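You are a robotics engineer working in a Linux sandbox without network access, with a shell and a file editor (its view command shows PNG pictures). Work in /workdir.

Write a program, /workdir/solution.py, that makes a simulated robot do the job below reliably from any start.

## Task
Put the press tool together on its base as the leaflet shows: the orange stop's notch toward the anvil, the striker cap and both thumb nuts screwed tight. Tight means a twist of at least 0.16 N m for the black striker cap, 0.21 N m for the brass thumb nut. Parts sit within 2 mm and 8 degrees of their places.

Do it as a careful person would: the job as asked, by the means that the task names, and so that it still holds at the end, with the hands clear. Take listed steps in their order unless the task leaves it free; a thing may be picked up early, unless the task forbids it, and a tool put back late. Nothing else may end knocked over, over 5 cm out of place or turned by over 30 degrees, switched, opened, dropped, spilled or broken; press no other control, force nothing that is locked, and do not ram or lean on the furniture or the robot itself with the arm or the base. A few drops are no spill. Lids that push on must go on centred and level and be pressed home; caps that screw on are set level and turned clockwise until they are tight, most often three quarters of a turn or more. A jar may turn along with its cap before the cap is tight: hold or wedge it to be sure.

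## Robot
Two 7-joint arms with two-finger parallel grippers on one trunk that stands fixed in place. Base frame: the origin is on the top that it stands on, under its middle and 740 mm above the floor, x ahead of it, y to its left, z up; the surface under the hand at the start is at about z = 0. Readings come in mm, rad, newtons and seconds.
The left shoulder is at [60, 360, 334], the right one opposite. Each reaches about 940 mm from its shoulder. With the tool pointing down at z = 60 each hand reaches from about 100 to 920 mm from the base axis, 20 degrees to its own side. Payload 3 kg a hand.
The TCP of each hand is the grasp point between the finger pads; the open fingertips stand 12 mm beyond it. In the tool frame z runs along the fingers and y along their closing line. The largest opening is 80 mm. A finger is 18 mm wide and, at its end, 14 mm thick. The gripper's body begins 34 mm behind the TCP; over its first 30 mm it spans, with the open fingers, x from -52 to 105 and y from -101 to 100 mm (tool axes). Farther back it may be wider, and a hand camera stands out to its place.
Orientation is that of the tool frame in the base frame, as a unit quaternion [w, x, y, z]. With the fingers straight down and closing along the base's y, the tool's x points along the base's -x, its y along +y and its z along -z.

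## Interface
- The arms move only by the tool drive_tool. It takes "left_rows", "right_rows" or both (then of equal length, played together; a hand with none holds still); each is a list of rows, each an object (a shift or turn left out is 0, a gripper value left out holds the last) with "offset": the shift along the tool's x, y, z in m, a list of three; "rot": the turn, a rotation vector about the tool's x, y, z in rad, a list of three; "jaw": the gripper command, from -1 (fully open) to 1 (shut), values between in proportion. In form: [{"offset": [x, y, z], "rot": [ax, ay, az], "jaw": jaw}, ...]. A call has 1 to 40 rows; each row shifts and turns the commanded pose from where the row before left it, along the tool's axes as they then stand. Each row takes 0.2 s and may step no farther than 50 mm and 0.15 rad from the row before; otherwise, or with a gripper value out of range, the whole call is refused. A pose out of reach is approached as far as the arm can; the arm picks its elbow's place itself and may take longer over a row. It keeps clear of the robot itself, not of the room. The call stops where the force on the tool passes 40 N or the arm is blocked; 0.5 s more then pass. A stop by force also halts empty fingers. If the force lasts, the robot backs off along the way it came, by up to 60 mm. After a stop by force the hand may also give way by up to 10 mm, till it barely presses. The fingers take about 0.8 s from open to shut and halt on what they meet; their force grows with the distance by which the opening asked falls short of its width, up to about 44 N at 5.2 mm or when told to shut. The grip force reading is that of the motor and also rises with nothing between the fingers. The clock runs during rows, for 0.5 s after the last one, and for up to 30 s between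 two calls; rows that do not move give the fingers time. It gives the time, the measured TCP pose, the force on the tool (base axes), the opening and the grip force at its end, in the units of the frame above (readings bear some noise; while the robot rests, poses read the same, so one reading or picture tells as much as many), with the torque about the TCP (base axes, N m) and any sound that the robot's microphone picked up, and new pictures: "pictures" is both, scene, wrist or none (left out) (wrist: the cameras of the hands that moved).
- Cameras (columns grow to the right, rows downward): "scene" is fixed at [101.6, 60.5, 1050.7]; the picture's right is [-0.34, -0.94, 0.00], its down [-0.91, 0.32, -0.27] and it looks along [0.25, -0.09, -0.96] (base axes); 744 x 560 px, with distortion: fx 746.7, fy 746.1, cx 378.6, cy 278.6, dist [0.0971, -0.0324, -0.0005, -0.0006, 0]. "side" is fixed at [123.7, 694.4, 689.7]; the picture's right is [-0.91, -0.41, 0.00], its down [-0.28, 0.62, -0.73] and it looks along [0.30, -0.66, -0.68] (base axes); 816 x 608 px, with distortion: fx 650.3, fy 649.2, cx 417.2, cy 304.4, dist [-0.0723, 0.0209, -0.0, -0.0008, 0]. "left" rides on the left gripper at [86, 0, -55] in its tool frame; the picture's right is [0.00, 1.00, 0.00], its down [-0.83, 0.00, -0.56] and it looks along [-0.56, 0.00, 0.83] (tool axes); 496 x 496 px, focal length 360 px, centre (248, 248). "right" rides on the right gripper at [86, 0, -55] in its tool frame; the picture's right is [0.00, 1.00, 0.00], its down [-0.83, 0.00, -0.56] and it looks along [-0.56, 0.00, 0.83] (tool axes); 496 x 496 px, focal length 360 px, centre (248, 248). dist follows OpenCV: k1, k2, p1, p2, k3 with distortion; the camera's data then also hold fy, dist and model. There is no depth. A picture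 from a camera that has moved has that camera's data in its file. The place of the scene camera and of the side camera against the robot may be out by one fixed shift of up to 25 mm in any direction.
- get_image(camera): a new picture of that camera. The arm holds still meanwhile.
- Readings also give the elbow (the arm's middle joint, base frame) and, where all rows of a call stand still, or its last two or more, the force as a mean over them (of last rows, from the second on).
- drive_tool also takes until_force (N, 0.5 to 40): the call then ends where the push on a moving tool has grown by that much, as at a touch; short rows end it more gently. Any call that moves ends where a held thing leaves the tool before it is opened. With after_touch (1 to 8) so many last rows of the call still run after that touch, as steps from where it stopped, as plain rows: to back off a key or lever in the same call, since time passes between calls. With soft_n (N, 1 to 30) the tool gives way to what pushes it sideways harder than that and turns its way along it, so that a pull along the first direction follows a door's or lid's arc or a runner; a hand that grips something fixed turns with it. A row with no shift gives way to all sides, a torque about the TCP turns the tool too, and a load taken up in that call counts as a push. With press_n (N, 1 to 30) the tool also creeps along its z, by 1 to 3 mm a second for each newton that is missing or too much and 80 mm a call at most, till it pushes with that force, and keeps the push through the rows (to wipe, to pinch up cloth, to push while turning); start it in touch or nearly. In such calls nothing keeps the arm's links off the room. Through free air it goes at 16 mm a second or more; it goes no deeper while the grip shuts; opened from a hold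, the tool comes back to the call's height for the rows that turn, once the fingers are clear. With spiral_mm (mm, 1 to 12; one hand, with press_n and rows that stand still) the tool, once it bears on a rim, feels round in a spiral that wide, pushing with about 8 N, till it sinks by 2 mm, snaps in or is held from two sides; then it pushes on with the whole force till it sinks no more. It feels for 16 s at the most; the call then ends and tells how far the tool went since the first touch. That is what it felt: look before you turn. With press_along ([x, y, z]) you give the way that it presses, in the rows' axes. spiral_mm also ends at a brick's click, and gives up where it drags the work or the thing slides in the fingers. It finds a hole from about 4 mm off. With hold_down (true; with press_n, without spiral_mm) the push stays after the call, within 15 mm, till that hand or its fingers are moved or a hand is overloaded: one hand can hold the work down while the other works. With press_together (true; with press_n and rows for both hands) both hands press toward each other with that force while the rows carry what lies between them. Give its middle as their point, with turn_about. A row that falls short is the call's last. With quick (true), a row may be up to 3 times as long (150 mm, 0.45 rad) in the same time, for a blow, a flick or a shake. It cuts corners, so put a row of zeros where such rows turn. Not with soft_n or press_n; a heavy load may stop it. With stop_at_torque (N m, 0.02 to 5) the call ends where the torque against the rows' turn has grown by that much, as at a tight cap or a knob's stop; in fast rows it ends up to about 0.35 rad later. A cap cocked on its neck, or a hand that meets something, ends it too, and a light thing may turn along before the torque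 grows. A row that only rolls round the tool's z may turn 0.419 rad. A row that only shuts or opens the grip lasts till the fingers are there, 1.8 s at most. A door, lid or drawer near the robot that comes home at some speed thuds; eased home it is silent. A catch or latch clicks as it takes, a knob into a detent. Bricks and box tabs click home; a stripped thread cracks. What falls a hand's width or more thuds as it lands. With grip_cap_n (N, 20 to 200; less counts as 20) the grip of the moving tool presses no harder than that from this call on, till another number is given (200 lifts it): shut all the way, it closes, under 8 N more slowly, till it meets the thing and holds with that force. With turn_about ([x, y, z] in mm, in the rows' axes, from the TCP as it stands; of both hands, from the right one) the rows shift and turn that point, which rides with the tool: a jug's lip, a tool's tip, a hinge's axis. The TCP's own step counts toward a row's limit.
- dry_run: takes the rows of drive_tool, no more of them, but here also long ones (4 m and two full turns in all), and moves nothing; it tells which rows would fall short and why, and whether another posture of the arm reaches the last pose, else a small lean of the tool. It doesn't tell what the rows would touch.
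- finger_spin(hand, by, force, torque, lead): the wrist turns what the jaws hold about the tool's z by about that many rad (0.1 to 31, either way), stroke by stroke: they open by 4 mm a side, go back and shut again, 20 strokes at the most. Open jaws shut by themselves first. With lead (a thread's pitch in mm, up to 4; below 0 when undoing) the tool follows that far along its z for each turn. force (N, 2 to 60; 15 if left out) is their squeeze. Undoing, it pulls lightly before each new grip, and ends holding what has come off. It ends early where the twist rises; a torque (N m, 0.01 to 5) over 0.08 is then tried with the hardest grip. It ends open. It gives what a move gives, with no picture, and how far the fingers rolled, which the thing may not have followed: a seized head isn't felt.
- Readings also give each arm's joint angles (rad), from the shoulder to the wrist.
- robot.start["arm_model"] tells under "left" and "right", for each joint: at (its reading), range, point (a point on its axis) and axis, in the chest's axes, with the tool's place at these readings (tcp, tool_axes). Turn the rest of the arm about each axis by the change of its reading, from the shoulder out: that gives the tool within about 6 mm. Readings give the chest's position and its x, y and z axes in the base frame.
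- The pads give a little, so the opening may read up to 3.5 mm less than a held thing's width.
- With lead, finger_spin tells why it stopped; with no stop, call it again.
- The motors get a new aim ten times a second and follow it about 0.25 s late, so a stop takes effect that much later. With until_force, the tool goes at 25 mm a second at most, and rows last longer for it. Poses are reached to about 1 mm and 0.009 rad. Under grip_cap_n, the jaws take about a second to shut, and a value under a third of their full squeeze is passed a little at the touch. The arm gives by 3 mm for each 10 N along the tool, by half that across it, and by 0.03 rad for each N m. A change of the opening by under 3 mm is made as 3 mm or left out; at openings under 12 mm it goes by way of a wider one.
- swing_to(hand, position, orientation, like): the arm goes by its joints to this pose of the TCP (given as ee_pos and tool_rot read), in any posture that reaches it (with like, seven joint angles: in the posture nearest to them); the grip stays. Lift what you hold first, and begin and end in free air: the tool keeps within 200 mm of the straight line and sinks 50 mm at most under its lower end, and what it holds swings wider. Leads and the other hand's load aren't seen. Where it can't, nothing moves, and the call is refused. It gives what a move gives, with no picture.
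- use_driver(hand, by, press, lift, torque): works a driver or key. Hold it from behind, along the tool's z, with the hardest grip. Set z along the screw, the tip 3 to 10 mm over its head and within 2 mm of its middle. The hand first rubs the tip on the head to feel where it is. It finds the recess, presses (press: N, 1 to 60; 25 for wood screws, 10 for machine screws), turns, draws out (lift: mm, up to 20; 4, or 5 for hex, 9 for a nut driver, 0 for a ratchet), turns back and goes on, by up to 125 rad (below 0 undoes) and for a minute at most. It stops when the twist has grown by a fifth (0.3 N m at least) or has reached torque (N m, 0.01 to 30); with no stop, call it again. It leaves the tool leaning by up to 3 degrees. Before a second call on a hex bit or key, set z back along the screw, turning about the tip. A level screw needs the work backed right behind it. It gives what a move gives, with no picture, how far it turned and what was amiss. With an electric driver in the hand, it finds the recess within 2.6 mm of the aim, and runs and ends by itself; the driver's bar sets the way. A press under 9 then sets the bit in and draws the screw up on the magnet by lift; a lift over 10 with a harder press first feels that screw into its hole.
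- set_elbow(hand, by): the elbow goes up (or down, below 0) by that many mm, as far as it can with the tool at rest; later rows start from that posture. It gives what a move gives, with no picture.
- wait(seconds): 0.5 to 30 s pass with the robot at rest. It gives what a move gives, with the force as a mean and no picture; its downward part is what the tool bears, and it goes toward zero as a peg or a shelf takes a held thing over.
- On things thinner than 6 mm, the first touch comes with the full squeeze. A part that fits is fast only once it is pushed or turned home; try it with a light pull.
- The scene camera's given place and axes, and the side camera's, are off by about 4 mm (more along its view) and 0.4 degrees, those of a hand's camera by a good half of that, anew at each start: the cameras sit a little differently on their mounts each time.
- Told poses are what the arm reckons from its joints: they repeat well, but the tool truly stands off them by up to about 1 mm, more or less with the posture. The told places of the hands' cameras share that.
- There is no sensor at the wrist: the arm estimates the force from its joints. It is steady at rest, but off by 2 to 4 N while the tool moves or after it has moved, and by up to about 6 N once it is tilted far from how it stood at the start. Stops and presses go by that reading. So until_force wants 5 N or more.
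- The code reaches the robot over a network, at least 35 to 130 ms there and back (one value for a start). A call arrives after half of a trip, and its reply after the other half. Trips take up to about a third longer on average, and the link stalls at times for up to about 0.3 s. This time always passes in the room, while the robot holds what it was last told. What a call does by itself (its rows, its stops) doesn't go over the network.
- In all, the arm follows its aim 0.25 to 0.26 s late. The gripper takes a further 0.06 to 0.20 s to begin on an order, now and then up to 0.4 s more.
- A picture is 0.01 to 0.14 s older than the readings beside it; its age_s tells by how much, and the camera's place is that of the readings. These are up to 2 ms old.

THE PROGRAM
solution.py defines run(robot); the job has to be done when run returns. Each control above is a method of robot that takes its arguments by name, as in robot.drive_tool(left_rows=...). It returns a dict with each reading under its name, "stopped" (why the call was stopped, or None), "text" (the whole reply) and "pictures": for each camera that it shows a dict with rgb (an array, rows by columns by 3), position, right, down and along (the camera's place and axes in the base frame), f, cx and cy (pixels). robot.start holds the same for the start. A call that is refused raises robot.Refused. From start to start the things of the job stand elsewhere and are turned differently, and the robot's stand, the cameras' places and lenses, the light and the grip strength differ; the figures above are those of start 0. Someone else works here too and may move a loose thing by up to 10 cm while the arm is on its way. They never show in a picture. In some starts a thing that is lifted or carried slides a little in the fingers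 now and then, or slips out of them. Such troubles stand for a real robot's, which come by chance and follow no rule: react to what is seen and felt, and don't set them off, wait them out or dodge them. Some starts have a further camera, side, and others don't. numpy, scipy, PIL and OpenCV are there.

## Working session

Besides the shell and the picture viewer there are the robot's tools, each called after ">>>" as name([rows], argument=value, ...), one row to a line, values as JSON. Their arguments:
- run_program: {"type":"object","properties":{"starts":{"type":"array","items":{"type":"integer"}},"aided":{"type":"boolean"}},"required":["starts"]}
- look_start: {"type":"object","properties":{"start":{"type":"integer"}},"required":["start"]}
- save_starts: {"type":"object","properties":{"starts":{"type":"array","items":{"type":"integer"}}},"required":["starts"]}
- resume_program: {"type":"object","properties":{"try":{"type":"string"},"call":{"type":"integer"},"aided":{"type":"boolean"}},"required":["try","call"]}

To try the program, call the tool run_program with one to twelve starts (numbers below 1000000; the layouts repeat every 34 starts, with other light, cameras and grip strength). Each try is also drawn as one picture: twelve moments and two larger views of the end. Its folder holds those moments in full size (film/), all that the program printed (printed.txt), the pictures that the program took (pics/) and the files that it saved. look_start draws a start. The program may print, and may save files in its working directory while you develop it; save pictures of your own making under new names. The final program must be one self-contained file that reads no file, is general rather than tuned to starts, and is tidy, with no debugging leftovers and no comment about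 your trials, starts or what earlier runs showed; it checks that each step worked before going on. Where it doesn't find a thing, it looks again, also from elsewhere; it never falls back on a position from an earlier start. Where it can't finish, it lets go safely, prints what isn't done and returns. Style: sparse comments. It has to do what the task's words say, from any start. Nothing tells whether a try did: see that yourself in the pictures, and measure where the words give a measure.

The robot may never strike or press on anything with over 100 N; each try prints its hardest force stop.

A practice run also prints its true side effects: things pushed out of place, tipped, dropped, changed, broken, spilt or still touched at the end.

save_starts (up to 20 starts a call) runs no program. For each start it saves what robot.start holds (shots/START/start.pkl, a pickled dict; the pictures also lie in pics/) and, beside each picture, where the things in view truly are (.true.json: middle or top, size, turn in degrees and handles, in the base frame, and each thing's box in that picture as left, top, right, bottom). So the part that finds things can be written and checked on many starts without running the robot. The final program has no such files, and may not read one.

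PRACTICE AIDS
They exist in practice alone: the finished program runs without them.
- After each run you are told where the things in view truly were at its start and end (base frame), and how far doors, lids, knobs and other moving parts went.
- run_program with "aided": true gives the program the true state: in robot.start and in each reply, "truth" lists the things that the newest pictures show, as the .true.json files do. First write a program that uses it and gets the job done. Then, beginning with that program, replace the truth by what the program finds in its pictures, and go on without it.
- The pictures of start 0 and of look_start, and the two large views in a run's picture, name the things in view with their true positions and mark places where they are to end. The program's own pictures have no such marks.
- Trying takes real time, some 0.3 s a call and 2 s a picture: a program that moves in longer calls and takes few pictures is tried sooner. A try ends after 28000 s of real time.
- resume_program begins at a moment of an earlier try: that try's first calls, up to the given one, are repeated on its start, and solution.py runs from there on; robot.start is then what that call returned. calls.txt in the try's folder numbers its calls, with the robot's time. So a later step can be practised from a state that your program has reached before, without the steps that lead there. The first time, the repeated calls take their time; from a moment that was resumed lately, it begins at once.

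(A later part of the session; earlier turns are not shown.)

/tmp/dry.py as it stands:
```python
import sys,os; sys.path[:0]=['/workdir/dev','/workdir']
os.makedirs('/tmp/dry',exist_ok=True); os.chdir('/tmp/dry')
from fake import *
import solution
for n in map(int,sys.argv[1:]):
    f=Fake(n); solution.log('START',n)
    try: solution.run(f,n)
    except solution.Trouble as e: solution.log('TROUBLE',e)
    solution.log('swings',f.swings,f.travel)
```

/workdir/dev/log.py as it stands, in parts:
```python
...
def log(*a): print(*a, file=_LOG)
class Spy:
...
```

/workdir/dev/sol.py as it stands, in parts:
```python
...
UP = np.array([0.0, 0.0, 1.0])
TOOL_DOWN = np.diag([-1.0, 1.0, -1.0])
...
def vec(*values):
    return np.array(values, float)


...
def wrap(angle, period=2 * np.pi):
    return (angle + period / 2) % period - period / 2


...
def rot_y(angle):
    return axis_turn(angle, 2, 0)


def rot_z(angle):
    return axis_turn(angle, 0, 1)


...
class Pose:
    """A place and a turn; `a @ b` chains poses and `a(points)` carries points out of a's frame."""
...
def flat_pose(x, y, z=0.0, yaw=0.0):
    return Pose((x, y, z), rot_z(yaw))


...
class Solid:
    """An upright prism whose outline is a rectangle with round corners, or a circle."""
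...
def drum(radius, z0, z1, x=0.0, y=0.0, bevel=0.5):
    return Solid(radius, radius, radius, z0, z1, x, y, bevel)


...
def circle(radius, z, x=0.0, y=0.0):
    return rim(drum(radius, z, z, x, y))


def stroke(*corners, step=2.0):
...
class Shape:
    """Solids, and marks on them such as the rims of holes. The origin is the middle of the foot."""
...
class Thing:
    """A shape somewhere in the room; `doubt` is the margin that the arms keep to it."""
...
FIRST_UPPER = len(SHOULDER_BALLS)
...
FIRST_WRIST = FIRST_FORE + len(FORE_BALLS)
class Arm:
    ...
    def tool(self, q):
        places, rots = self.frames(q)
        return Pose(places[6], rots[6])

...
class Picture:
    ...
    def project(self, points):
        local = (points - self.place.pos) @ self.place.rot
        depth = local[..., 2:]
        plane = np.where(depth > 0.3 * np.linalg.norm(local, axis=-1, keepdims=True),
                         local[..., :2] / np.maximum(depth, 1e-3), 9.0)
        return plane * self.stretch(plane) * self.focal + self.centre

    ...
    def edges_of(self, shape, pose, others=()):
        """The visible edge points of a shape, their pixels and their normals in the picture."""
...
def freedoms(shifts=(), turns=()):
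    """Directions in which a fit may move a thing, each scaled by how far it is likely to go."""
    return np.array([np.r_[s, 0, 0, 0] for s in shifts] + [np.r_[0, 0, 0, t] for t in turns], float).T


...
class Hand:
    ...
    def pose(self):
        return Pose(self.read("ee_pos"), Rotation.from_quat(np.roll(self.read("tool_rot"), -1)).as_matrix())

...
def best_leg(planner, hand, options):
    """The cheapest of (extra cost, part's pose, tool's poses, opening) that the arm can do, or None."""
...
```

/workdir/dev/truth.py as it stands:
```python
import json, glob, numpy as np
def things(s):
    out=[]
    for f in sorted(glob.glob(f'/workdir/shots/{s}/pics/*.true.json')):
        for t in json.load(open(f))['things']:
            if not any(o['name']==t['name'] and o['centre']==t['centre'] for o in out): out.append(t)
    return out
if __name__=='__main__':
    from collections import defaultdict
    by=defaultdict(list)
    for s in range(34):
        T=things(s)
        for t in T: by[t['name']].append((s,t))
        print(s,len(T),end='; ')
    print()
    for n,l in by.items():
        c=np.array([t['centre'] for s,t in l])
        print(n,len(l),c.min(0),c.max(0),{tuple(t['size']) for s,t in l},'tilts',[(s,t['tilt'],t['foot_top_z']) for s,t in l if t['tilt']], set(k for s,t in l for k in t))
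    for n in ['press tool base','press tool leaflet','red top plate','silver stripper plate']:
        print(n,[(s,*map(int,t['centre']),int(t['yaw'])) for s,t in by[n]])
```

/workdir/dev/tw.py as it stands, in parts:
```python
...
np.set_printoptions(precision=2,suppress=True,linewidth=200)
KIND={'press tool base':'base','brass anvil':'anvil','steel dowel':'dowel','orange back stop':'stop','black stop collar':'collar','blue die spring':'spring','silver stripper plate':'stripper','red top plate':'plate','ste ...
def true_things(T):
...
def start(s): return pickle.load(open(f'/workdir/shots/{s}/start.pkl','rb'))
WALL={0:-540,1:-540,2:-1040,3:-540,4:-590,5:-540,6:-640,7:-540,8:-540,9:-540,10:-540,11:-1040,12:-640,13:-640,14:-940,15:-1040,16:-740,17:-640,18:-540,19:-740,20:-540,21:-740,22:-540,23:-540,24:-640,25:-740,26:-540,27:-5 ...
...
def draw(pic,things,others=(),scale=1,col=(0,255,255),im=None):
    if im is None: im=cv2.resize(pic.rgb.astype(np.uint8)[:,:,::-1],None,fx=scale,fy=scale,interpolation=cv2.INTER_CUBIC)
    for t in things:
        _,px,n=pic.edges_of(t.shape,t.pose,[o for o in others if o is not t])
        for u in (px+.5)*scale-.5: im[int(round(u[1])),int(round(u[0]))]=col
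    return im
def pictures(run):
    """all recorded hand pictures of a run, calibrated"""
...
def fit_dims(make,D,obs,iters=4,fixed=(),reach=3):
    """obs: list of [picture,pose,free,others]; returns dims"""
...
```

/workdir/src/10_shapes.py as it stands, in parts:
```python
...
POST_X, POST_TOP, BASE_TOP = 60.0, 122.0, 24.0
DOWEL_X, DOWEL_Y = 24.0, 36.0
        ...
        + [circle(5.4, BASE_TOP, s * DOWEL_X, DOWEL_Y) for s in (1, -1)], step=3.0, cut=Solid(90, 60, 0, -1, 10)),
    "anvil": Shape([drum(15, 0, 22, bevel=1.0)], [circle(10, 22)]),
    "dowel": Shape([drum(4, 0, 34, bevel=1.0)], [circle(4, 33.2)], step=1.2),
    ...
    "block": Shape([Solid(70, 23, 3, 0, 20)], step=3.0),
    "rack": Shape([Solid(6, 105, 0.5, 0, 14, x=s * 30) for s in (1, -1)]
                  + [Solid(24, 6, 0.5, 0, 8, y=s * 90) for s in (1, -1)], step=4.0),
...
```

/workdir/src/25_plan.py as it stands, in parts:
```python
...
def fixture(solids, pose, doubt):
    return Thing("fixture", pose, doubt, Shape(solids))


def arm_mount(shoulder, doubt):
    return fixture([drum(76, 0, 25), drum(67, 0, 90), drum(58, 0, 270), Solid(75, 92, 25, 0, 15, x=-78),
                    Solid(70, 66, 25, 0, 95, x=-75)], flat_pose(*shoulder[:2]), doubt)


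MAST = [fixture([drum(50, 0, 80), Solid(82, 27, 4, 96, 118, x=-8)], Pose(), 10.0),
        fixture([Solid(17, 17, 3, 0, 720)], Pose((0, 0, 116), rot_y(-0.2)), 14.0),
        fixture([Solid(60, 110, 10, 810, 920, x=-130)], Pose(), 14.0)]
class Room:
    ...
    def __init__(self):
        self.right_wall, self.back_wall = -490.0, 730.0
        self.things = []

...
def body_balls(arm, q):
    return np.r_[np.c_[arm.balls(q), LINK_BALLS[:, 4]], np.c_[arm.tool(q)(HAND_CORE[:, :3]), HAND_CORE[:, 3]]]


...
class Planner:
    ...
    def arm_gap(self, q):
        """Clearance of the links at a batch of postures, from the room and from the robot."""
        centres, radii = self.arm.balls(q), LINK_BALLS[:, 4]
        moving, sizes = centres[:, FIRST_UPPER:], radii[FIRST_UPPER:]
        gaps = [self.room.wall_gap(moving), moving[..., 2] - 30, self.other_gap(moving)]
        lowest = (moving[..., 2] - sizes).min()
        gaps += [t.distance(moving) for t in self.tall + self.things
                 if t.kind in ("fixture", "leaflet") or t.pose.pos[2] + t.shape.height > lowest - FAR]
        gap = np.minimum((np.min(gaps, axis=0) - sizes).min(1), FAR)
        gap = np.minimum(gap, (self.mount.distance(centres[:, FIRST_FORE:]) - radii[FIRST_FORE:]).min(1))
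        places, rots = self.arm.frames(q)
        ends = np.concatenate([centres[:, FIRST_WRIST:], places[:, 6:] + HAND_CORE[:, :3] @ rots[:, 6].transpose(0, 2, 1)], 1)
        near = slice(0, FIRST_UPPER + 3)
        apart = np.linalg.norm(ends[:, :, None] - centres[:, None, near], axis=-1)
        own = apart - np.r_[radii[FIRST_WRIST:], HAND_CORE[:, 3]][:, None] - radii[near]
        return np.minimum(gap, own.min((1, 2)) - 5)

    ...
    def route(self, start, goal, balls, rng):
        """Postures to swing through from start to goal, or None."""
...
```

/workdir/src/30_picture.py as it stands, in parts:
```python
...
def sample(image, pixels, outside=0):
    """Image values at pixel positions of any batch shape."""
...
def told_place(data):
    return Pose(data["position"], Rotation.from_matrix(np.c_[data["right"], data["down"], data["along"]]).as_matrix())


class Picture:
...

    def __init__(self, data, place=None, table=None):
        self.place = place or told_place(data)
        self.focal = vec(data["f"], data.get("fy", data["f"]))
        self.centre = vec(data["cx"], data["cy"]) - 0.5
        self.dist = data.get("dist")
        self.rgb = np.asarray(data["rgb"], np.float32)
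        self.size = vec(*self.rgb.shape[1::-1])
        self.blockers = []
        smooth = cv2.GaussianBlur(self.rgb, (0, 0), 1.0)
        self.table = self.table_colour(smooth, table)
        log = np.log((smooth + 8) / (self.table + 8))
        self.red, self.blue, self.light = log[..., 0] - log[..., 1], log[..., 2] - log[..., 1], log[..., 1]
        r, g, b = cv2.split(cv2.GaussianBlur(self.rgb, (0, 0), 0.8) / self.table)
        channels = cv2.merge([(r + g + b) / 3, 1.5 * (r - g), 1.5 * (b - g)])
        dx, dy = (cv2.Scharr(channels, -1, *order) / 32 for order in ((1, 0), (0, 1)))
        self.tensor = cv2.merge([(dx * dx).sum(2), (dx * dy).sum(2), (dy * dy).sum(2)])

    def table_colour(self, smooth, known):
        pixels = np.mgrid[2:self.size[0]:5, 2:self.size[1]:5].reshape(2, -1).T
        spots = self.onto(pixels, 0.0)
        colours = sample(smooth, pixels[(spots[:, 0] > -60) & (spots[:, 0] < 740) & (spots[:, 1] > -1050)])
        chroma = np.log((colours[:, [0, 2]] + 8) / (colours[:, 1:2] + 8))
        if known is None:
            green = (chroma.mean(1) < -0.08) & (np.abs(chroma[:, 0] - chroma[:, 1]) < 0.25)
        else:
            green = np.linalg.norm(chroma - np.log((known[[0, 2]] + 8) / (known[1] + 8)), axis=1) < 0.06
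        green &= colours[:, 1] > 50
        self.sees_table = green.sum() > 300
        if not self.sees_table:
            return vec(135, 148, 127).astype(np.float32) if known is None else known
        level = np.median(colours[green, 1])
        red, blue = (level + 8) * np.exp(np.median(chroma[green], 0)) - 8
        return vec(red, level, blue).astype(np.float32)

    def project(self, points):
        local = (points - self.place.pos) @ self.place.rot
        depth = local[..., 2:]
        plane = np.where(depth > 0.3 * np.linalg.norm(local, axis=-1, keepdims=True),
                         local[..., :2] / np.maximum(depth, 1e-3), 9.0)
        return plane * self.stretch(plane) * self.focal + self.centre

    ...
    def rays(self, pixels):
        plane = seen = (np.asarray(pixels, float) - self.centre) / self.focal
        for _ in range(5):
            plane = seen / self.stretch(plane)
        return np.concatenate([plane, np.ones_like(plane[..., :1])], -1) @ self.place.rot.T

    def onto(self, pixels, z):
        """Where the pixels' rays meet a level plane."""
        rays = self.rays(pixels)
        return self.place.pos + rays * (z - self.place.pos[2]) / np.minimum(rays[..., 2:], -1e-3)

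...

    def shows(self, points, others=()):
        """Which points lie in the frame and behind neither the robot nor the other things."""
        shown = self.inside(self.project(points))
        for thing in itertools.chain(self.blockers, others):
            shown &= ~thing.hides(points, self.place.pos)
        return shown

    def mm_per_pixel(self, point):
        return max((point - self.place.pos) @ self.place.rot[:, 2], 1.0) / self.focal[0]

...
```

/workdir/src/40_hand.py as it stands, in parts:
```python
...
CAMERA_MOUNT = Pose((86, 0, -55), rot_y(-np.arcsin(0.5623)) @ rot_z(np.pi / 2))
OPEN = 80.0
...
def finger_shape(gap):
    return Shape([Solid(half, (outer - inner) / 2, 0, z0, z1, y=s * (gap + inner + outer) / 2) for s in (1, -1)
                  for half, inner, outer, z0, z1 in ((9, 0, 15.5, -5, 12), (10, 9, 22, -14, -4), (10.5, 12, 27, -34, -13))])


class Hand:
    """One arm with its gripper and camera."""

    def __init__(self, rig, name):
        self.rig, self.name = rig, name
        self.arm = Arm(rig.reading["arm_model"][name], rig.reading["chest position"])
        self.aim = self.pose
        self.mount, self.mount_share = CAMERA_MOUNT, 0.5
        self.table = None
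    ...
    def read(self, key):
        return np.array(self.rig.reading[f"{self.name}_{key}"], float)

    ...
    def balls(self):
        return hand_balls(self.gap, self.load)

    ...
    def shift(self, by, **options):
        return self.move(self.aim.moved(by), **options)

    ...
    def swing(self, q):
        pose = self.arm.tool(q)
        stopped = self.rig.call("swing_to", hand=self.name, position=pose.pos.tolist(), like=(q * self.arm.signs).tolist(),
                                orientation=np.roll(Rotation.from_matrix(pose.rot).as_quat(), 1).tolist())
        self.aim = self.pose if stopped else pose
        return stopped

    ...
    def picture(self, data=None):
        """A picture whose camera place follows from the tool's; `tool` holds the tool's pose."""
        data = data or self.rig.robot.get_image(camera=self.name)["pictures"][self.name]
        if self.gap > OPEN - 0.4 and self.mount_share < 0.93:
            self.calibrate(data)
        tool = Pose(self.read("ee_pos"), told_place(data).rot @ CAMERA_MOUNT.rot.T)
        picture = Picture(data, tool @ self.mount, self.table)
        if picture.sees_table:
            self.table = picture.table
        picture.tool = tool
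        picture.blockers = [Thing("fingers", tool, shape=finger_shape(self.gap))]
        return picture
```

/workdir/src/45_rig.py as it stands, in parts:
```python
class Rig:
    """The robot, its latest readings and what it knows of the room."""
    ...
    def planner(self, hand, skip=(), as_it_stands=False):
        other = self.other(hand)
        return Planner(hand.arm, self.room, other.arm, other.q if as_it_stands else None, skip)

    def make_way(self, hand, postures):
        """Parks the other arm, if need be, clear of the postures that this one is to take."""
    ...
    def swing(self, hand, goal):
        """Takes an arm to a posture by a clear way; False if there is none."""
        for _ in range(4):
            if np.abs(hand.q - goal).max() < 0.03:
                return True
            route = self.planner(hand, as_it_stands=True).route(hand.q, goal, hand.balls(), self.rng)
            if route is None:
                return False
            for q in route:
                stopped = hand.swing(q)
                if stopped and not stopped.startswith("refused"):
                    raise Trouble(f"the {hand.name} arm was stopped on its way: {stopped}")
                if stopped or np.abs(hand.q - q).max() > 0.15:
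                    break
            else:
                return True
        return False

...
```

View /workdir/view/a.png

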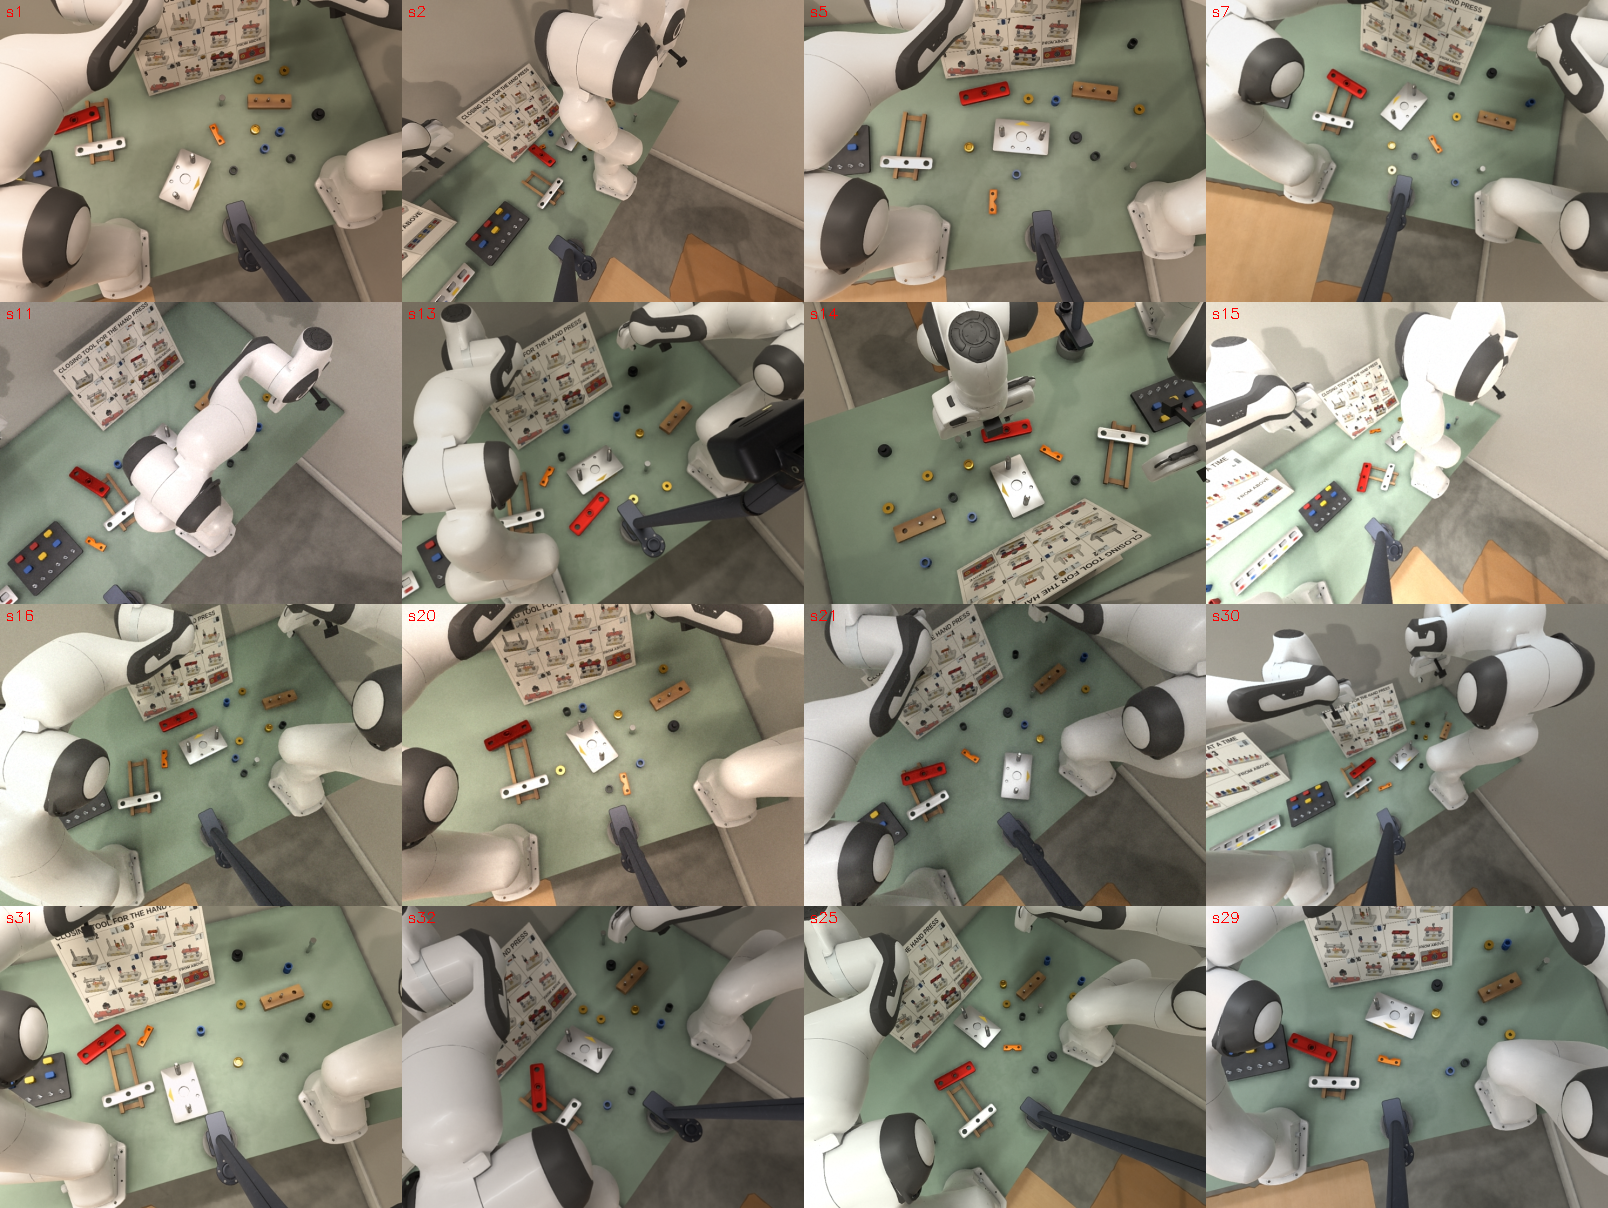

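```bash
cd /workdir; cat > /tmp/c.py <<'E'
import sys; sys.path.insert(0,'dev')
from tw import *
P=[]
for r in('007_start4','009_start0','009_start3','009_start9'): P+=pictures('runs/'+r)
for p in P: p.red=p.blue=p.light=None; p.rgb=p.rgb.astype(np.uint8)
M={
'anvil':(lambda r,h,b,ri:Shape([drum(r,0,h,bevel=b)],[circle(ri,h)]),dict(r=15,h=22,b=1,ri=10.5),['h']),
'dowel':(lambda r,h,b,ri:Shape([drum(r,0,h,bevel=b)],[circle(ri,h)],step=1.2),dict(r=4,h=34,b=1,ri=3.5),[]),
'stop':(lambda hx,hy,h,nx,ny,hr,hy0:Shape([Solid(hx,hy,.5,0,h,bevel=.2)],[stroke((-nx,-hy,h),(0,ny,h),(nx,-hy,h))]+[circle(hr,h,s*24,hy0) for s in(1,-1)],cut=Solid(12,.8,0,-1,13,y=-11)),dict(hx=36,hy=11,h=12,nx=11,ny=-2,hr=5,hy0=2),['h']),
'collar':(lambda r,h,b,ri:Shape([drum(r,0,h,bevel=b)],[circle(ri,h)]),dict(r=13,h=26,b=.5,ri=9),[]),
'spring':(lambda r,h,b,ri:Shape([drum(r,0,h,bevel=b)],[circle(ri,h)]),dict(r=13,h=32,b=.5,ri=8.7),[]),
'stripper':(lambda hx,hy,c,h,r0,r1:Shape([Solid(hx,hy,c,0,h)],[circle(r0,h)]+[circle(r1,h,s*60) for s in(1,-1)],step=3),dict(hx=78,hy=18,c=6,h=8,r0=7,r1=9.3),['h']),
'plate':(lambda hx,hy,c,h,rb,hb,r1,r0:Shape([Solid(hx,hy,c,0,h),drum(rb,h,hb)],[circle(r0,hb)]+[circle(r1,h,s*60) for s in(1,-1)],step=3),dict(hx=80,hy=23,c=7,h=14,rb=14,hb=20,r1=9.3,r0=11),['h']),
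'punch':(lambda r,z,rh,h:Shape([drum(r,0,z),drum(rh,z,h)],[circle(rh-.3,h)],step=1.5),dict(r=6,z=54,rh=10,h=67),[]),
'cap':(lambda r,z,rk,h,b:Shape([drum(r,0,z,bevel=b),drum(rk,z,h)]),dict(r=19,z=18,rk=10,h=32,b=1),[]),
'nut':(lambda r,z,h,ri:Shape([drum(r,z,h)],[circle(ri,h)]),dict(r=16,z=3,h=16,ri=5.7),['h']),
'block':(lambda hx,hy,c,h,r:Shape([Solid(hx,hy,c,0,h)],[circle(r,h,x) for x in(-46,-6,34)],step=3),dict(hx=70,hy=23,c=3,h=20,r=4.6),['h']),
}
ims=[]
for k,(make,D,fixed) in M.items():
    obs=[]
    for p in P:
        for t in p.truth:
            if t.kind!=k: continue
            d=np.linalg.norm(t.middle-p.place.pos); others=[o for o in p.truth if o is not t and o.kind!='leaflet' and not(k=='dowel' and o.kind=='base')]
            if t.pose.pos[2]>16 and np.linalg.norm(t.middle-p.tool.pos)>50: continue
            if d<(260 if k=='block' else 200) and len(p.edges_of(make(**D),t.pose,others)[0])>40:
                held=t.pose.pos[2]>16
                if held and abs(p.tool.rot[2,2])<.93 and t.pose.pos[2]>80: pass
                obs.append([p,t.pose,freedoms(np.diag([1,1,.6]),[UP*(.015 if not t.shape.round else 1e-4),(.01,0,0),(0,.01,0)]),others])
    obs=obs[::len(obs)//16+1]
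    print(k,len(obs))
    if not obs: continue
    D=fit_dims(make,D,obs,3,fixed)
    X=np.array([o[4].pose(8*UP)-o[1](8*UP) for o in obs]); print(X.mean(0),X.std(0))
    o=min(obs,key=lambda o:np.linalg.norm(o[1].pos-o[0].place.pos)+(60 if o[0].grip>10 else 0))
    im=draw(o[0],[Thing('x',o[4].pose,shape=make(**D))],o[3],scale=2,col=(0,255,255)); c=np.clip((o[0].project(o[4].pose(make(**D).height/2*UP))*2).astype(int),190,992-190)
    ims.append(im[c[1]-190:c[1]+190,c[0]-190:c[0]+190])
while len(ims)%4: ims.append(ims[0]*0)
cv2.imwrite('view/a.png',np.vstack([np.hstack(ims[i:i+4]) for i in range(0,len(ims),4)]))
E
time python3 /tmp/c.py | awk '/^share/{s=$0;next}{if(s){print s; s=""} print}'
```

```text
anvil 15
share [0.07 0.87 0.89 0.97]
{'r': 14.87, 'h': 22, 'b': 0.81, 'ri': 9.74}
[ 0.07  0.06 -0.04] [0.42 0.49 0.24]
dowel 14
share [0.34 0.45 0.55 0.7 ]
{'r': 3.92, 'h': 34.27, 'b': 1.03, 'ri': 3.69}
[-0.38  0.19 -0.1 ] [0.26 0.4  0.17]
stop 13
share [0.78 0.86 0.92 0.99]
{'hx': 35.91, 'hy': 10.75, 'h': 12, 'nx': 12.23, 'ny': -1.51, 'hr': 5.16, 'hy0': 1.89}
[-0.35  0.    0.18] [0.74 0.32 0.22]
collar 15
share [0.67 0.8  0.85 0.98]
{'r': 12.87, 'h': 26.14, 'b': 0.9, 'ri': 9.07}
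[-0.23  0.26  0.04] [0.54 0.35 0.34]
spring 12
share [0.45 0.62 0.68 0.83]
{'r': 12.82, 'h': 31.39, 'b': -0.02, 'ri': 8.52}
[-0.27  0.17 -0.01] [0.69 0.51 0.22]
stripper 9
share [0.79 0.8  0.86 0.88]
{'hx': 78.13, 'hy': 18.01, 'c': 7.04, 'h': 8, 'r0': 7.62, 'r1': 9.48}
[-0.2   0.01  0.24] [0.66 0.26 0.2 ]
plate 9
share [0.79 0.84 0.86 0.89]
{'hx': 79.95, 'hy': 22.86, 'c': 7.57, 'h': 14, 'rb': 13.95, 'hb': 19.99, 'r1': 9.42, 'r0': 11.37}
[ 0.14 -0.06  0.3 ] [0.29 0.38 0.23]
punch 6
share [0.76 0.82 0.83 0.97]
{'r': 5.84, 'z': 52.47, 'rh': 9.88, 'h': 66.96}
[ 0.19  0.2  -0.04] [0.29 0.25 0.28]
cap 10
share [0.4  0.54 0.58 0.69]
{'r': 18.85, 'z': 19.25, 'rk': 9.98, 'h': 31.66, 'b': 1.37}
[ 0.02 -0.03  0.05] [0.39 0.36 0.24]
nut 10
share [0.47 0.56 0.58 0.85]
{'r': 15.89, 'z': 2.29, 'h': 16, 'ri': 5.52}
[0.1  0.14 0.01] [0.33 0.25 0.12]
block 11
share [0.63 0.82 0.85 0.96]
{'hx': 69.86, 'hy': 23.0, 'c': 3.32, 'h': 20, 'r': 4.91}
[-0.13  0.39 -0.11] [0.54 0.6  0.33]
real	3m39.897s
user	1m9.212s
sys	1m53.483s
```

View /workdir/view/a.png

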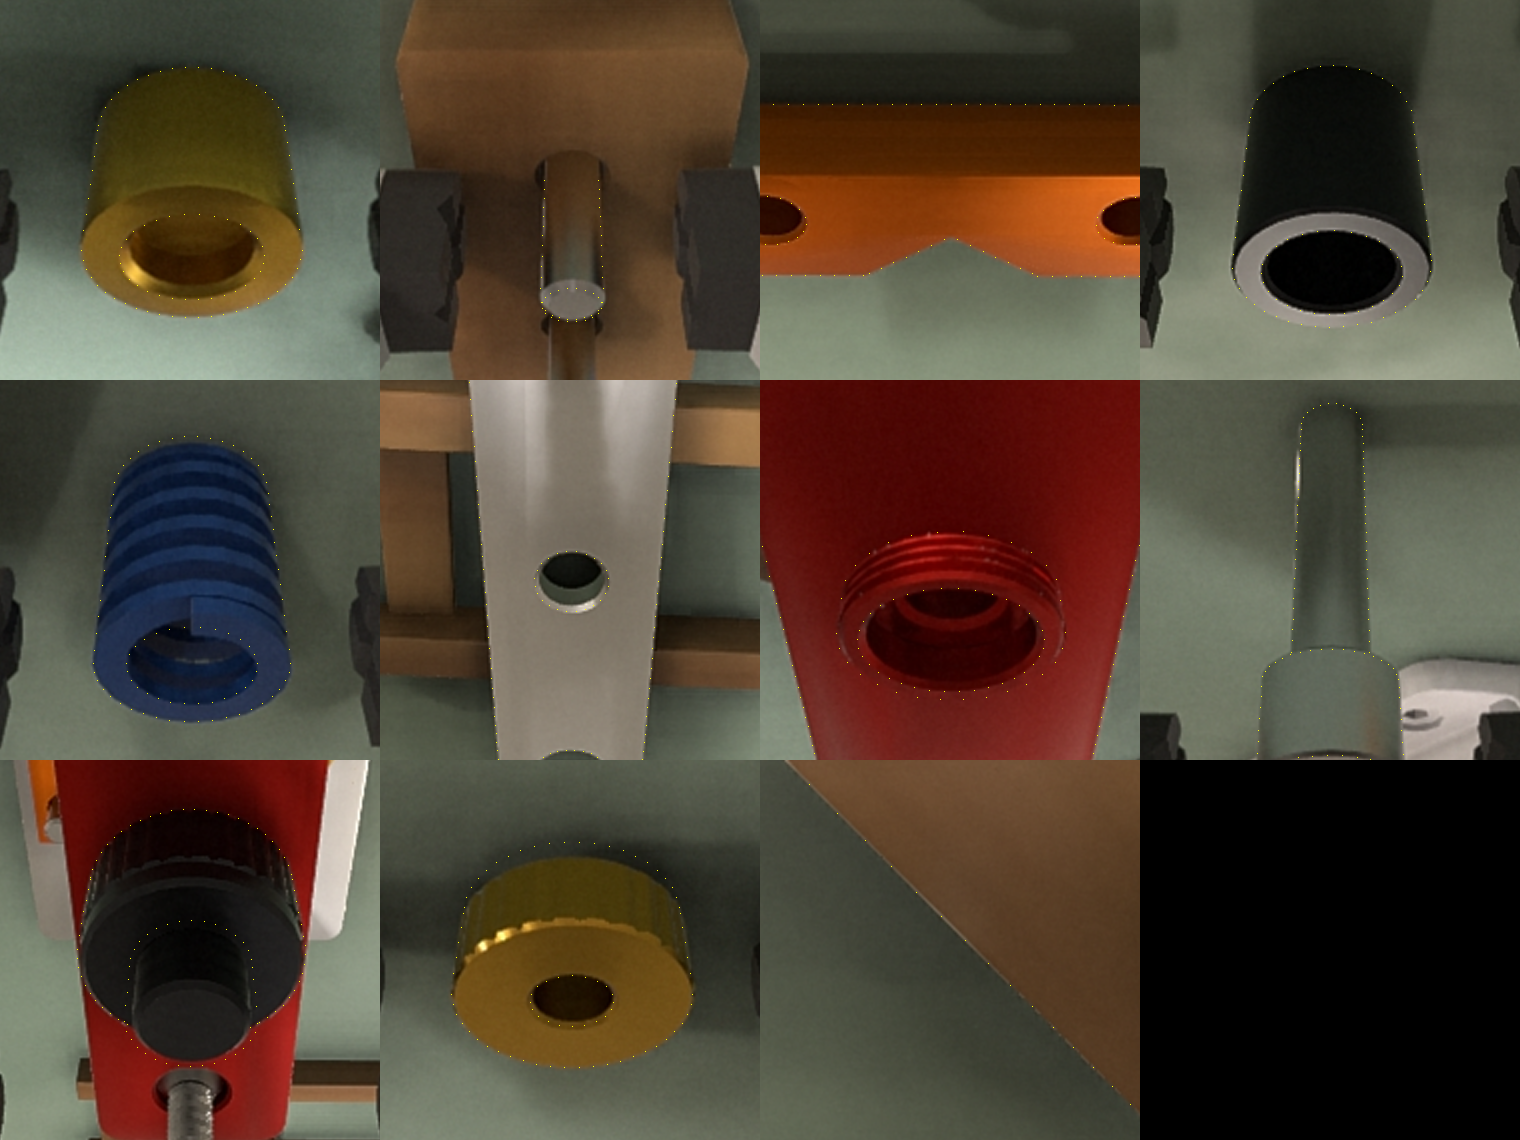

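```bash
cd /workdir; python3 - <<'E'
s=open('src/10_shapes.py').read()
a=s.index('    "anvil": Shape'); b=s.index('    "rack": Shape')
s=s[:a]+'''    "anvil": Shape([drum(14.9, 0, 22, bevel=0.8)], [circle(10, 22)]),
    "dowel": Shape([drum(3.95, 0, 34, bevel=1.0)], [circle(3.6, 34)], step=1.2),
    "stop": Shape([Solid(35.9, 10.8, 0.5, 0, 12, bevel=0.2)],
                  [stroke((-11.5, -10.3, 12), (0, -1.5, 12), (11.5, -10.3, 12))]
                  + [circle(5.1, 12, s * DOWEL_X, 2) for s in (1, -1)], cut=Solid(12, 0.7, 0, -1, 13, y=-11.1)),
    "collar": Shape([drum(12.9, 0, 26, bevel=0.8)], [circle(9.1, 26)]),
    "stripper": Shape([Solid(78, 18, 7, 0, 8)], [circle(7.6, 8)] + [circle(9.5, 8, s * POST_X) for s in (1, -1)], step=3.0),
    "spring": Shape([drum(12.8, 0.6, 32, bevel=0.1)], [circle(8.6, 32)]),
    "plate": Shape([Solid(80, 22.9, 7.6, 0, 14), drum(13.8, 14, 20, bevel=1.2)],
                   [circle(11.3, 20)] + [circle(9.4, 14, s * POST_X) for s in (1, -1)], step=3.0),
    "punch": Shape([drum(5.9, 0, 52.5), drum(9.9, 52.5, 67)], [circle(9.6, 67)], step=1.5),
    "cap": Shape([drum(18.9, 0, 20, bevel=1.3), drum(9, 20, 32, bevel=1.0)]),
    "nut": Shape([drum(15.9, 5, 16), drum(9, 0, 5)], [circle(5.5, 16)]),
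    "block": Shape([Solid(70, 23, 3.3, 0, 20)], step=3.0),
'''+s[b:]
open('src/10_shapes.py','w').write(s)

s=open('src/30_picture.py').read()
s=s.replace('''    def __init__(self, data, place=None, table=None):
        self.place = place or told_place(data)
        self.focal = vec(data["f"], data.get("fy", data["f"]))
        self.centre = vec(data["cx"], data["cy"]) - 0.5
        self.dist = data.get("dist")
        self.rgb = np.asarray(data["rgb"], np.float32)
        self.size = vec(*self.rgb.shape[1::-1])
        self.blockers = []
        smooth = cv2.GaussianBlur(self.rgb, (0, 0), 1.0)
''','''    def __init__(self, data, place, table=None):
        self.place = place
        self.focal, self.centre = data["f"], vec(data["cx"], data["cy"]) - 0.5
        rgb = np.asarray(data["rgb"], np.float32)
        self.size = vec(*rgb.shape[1::-1])
        self.blockers = []
        coarse = np.dstack(np.meshgrid(*[np.arange(1.5, n, 4) for n in self.size]))
        self.floor = self.onto(coarse, 0.0)
        self.open = self.rays(coarse)[..., 2] < -0.15
        smooth = cv2.GaussianBlur(rgb, (0, 0), 1.0)
''')
s=s.replace("cv2.GaussianBlur(self.rgb, (0, 0), 0.8)","cv2.GaussianBlur(rgb, (0, 0), 0.8)")
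s=s.replace('''        pixels = np.mgrid[2:self.size[0]:5, 2:self.size[1]:5].reshape(2, -1).T
        spots = self.onto(pixels, 0.0)
        colours = sample(smooth, pixels[(spots[:, 0] > -60) & (spots[:, 0] < 740) & (spots[:, 1] > -1050)])
''','''        colours = smooth[2::4, 2::4][self.open & (self.floor[..., 0] > -60) & (self.floor[..., 0] < 700)]
''')
a=s.index("        return plane * self.stretch"); b=s.index("        return np.concatenate([plane, np.ones")
s=s[:a]+'''        return plane * self.focal + self.centre

    def rays(self, pixels):
        plane = (np.asarray(pixels, float) - self.centre) / self.focal
'''+s[b:]
s=s.replace("/ self.focal[0]","/ self.focal")
s=s.replace('''    def shows(self, points, others=()):''','''    def block(self, *things):
        """Leaves out of account whatever these things hide."""
        for thing in things:
            hidden = thing.hides(self.floor.reshape(-1, 3), self.place.pos).reshape(self.open.shape)
            if hidden.any():
                self.blockers.append(thing)
                self.open &= ~hidden

    def shows(self, points, others=()):''')
open('src/30_picture.py','w').write(s)

s=open('src/40_hand.py').read()
a=s.index("        picture.blockers = ["); 
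s=s[:a]+'''        picture.block(Thing("fingers", tool, shape=finger_shape(self.gap)), *MAST)
        for hand in self.rig.hands:
            links = body_balls(hand.arm, hand.q)
            picture.block(Links(links[:FIRST_WRIST] if hand is self else links), arm_mount(hand.arm.shoulder, 0))
        return picture
'''
s=s.replace('''class Hand:''','''class Links:
    """An arm as a chain of balls that hide things in pictures."""

    def __init__(self, balls):
        self.balls = balls

    def hides(self, points, eye):
        centres, length = self.balls[:, :3] - eye, np.linalg.norm(points - eye, axis=1, keepdims=True)
        along = (points - eye) / length @ centres.T
        return ((along > 0) & (along < length) & ((centres ** 2).sum(1) - along ** 2 < self.balls[:, 3] ** 2)).any(1)


class Hand:''')
open('src/40_hand.py','w').write(s)

s=open('src/25_plan.py').read()
s=s.replace("        return np.minimum(gap, own.min((1, 2)) - 5)","        return np.minimum(gap, (own - np.where(np.arange(near.stop) < FIRST_UPPER, 34, 10)).min((1, 2)))")
s=s.replace("-490.0, 730.0","-490.0, 690.0")
open('src/25_plan.py','w').write(s)

s=open('src/45_rig.py').read()
s=s.replace('''                if stopped or np.abs(hand.q - q).max() > 0.15:
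                    break
''','''                if stopped or q is not route[-1] and np.abs(hand.arm.balls(hand.q) - hand.arm.balls(q)).max() > 40:
                    break
''')
s+='''
    def look_at(self, target, distance, bearing=None, leans=(-0.3,), hands=None):
        """A picture of a spot, looking along the given bearing if an arm can; None if no arm gets there."""
        best = None
        for hand in hands or self.hands:
            options = []
            for lean, yaw in itertools.product(leans, np.arange(12) * np.pi / 6):
                rot = rot_z(yaw) @ TOOL_DOWN @ rot_y(lean)
                tool = Pose(target - rot @ CAMERA_MOUNT(distance * UP), rot)
                options.append((0 if bearing is None else 1.5 * abs(wrap(yaw - bearing)), None, [tool], OPEN))
            leg = best_leg(self.planner(hand), hand, sorted(options, key=lambda option: option[0]))
            if leg and (best is None or leg.cost < best[1].cost):
                best = hand, leg
        if best is None:
            return None
        hand, leg = best
        self.make_way(hand, [leg.q])
        return hand.picture() if self.swing(hand, leg.q) else None
'''
open('src/45_rig.py','w').write(s)
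E
cat > src/50_find.py <<'E'


# ---------------------------------------------------------------- finding things

def ramp(values, zero, one):
    return np.clip((values - zero) / (one - zero), 0, 1)


def green(p):
    return ramp(np.hypot(p.red, p.blue), 0.085, 0.045) * ramp(p.light, -1.1, -0.8)


class Patch:
    """A level rectangle of square cells on which pictures are laid; rows run along y."""

    def __init__(self, low, high, step):
        self.low, self.step = np.array(low[:2], float), step
        self.size = tuple(int(n) + 1 for n in (np.array(high[:2]) - self.low) / step)
        self.x, self.y = (self.low[i] + step * np.arange(self.size[i]) for i in (0, 1))

    def lay(self, picture, image, z):
        scale = image.shape[1] / picture.size[0]
        lens = np.diag([picture.focal * scale] * 2 + [1.0])
        lens[:2, 2] = (picture.centre + 0.5) * scale - 0.5
        cells = np.c_[self.step * np.eye(3)[:, :2], np.r_[self.low, z] - picture.place.pos]
        return cv2.warpPerspective(image.astype(np.float32), lens @ picture.place.rot.T @ cells, self.size,
                                   flags=cv2.INTER_LINEAR | cv2.WARP_INVERSE_MAP)

    def fuse(self, pictures, tint, z):
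        """The mean of a tint over the pictures that show each cell, and whether any does."""
        total = weight = np.zeros(self.size[::-1], np.float32)
        for picture in pictures:
            away = (self.x - picture.place.pos[0]) ** 2 + (self.y[:, None] - picture.place.pos[1]) ** 2
            share = (self.lay(picture, picture.open, z) > 0.9) * (1e5 / (away + picture.place.pos[2] ** 2)) ** 2
            total, weight = total + share * self.lay(picture, tint(picture), z), weight + share
        return (total / np.maximum(weight, 1e-6)).astype(np.float32), (weight > 0.01).astype(np.float32)


def table_reach(pictures, axis):
    """How far the green top is seen to reach toward the back (axis 0) or the right (axis 1)."""
    patch = Patch(*(((660, -1100), (900, 700)) if axis == 0 else ((0, -1400), (680, -460))), 5.0)
    value, seen = patch.fuse(pictures, green, 0.0)
    share = (value * seen).sum(axis) / np.maximum(seen.sum(axis), 25)
    places, share = (patch.x, share) if axis == 0 else (patch.y[::-1], share[::-1])
    ends = np.flatnonzero(share < (0.12, 0.3)[axis])
    return places[max(ends[0] - 1, 0)] if len(ends) else places[-1]


def survey(rig):
    """Pictures of the whole top from both hand cameras; notes where the top ends."""
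    room, (left, right) = rig.room, rig.hands
    room.right_wall = min(room.right_wall, right.pose.pos[1] - 110)
    for hand in rig.hands:
        hand.picture(rig.robot.start["pictures"][hand.name])
        hand.shift(max(370 - hand.pose.pos[2], 0) * UP, gap=OPEN)
    room.things = [fixture([Solid(200, 1500, 0, 0, 290)], flat_pose(640, 0), 0),
                   fixture([Solid(500, 1500, 0, 0, 130)], flat_pose(300, 0), 0)]
    pictures = []

    def look(x, y, bearing, hand):
        picture = rig.look_at(vec(x, y, 0), 440, bearing, (-0.3, 0.0), [hand])
        pictures.extend([picture] if picture else [])

    for _ in range(4):
        known = room.right_wall
        look(380, known + 30, -np.pi / 2, right)
        room.right_wall = min(known, table_reach(pictures, 1))
        if room.right_wall > known - 170:
            break
    count = int((400 - room.right_wall) / 290)
    for k, y in enumerate(np.linspace(room.right_wall + 190, 310, count + 1)):
        for x, bearing in ((170, np.pi), (490, 0))[::1 - 2 * (k % 2)]:
            look(x, y, bearing, left if y > 60 else right)
    room.back_wall = max(room.back_wall, table_reach(pictures, 0))
    return pictures
E
cat > dev/exp4.py <<'E'


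def run(robot, n=None):
    if n is None: robot = Spy(robot)
    rig = Rig(robot)
    t = _tm.process_time()
    pictures = survey(rig)
    log('walls', rig.room.right_wall, rig.room.back_wall, len(pictures), 'cpu', _tm.process_time() - t, [(h.mount.pos, h.mount_share) for h in rig.hands])
E
python3 dev/build.py dev/log.py dev/exp4.py; time python3 /tmp/dry.py 0 2 11 5; cat /tmp/dry/log.txt | cut -c1-200; python3 - <<'E'
import sys; sys.path.insert(0,'dev')
from tw import *
for s in range(34):
    d=start(s); print(s,np.round(d['left_ee_pos']).astype(int),np.round(d['right_ee_pos']).astype(int),WALL[s],end=' | ' if s%2==0 else '\n')
E
```

```text
START 0
walls -540.0 690.0 9 cpu 6.368773034 [(array([ 85.73,   1.14, -60.04]), np.float64(0.860655737704918)), (array([ 87.43,   0.11, -55.25]), np.float64(1.0))]
swings 10 24.95580695945635
START 2
walls -940.0 900.0 11 cpu 6.092471976 [(array([ 83.59,  -0.87, -50.1 ]), np.float64(1.0)), (array([ 86.  ,  -1.48, -56.39]), np.float64(0.9960004644809776))]
swings 14 26.934158926008624
START 11
walls -930.0 900.0 11 cpu 5.999228647999999 [(array([ 87.74,   1.34, -56.13]), np.float64(1.0)), (array([ 88.25,  -1.99, -56.63]), np.float64(0.9995778349650982))]
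swings 14 26.93629837399512
START 5
walls -535.0 690.0 9 cpu 4.48631924 [(array([ 85.01,   1.01, -55.52]), np.float64(0.9754098360655737)), (array([ 85.77,  -1.89, -56.13]), np.float64(1.0))]
swings 10 24.98308120051516
0 [584 280 271] [ 623 -263  347] -540 | 1 [537 153 355] [ 502 -317  308] -540
2 [564  -7 261] [  69 -780  340] -1040 | 3 [512 284 346] [ 463 -142  250] -540
4 [552  92 269] [ 573 -360  268] -590 | 5 [533 218 327] [ 665 -193  301] -540
6 [558 -46 330] [ 384 -513  317] -640 | 7 [629 102 292] [ 480 -361  302] -540
8 [539 309 249] [ 484 -185  300] -540 | 9 [513 144 346] [ 600 -258  272] -540
10 [500 253 249] [ 602 -281  279] -540 | 11 [590 -42 319] [  69 -780  357] -1040
12 [566  41 278] [ 417 -346  318] -640 | 13 [579 143 269] [ 442 -335  258] -640
14 [541 -95 357] [ 308 -416  346] -940 | 15 [476 -93 356] [  69 -779  259] -1040
16 [552 -96 285] [ 425 -523  321] -740 | 17 [604  35 321] [ 509 -423  342] -640
18 [476 314 328] [ 523 -217  274] -540 | 19 [ 508 -100  338] [ 410 -485  358] -740
20 [613 123 334] [ 501 -264  327] -540 | 21 [566 -65 352] [ 434 -507  327] -740
22 [596 235 302] [ 507 -180  266] -540 | 23 [571 220 268] [ 602 -296  271] -540
24 [657 129 308] [ 501 -310  297] -640 | 25 [598  -1 312] [ 369 -455  334] -740
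26 [511 304 283] [ 494 -173  291] -540 | 27 [556  67 276] [ 459 -320  305] -590
28 [596 207 282] [ 458 -308  282] -540 | 29 [652 -45 260] [ 417 -457  358] -740
30 [485 -22 346] [ 472 -488  358] -840 | 31 [624 186 280] [ 550 -268  331] -640
32 [555 147 354] [ 402 -339  271] -640 | 33 [485 -18 265] [ 325 -429  357] -640
real	0m17.615s
user	0m23.041s
sys	0m1.419s
```

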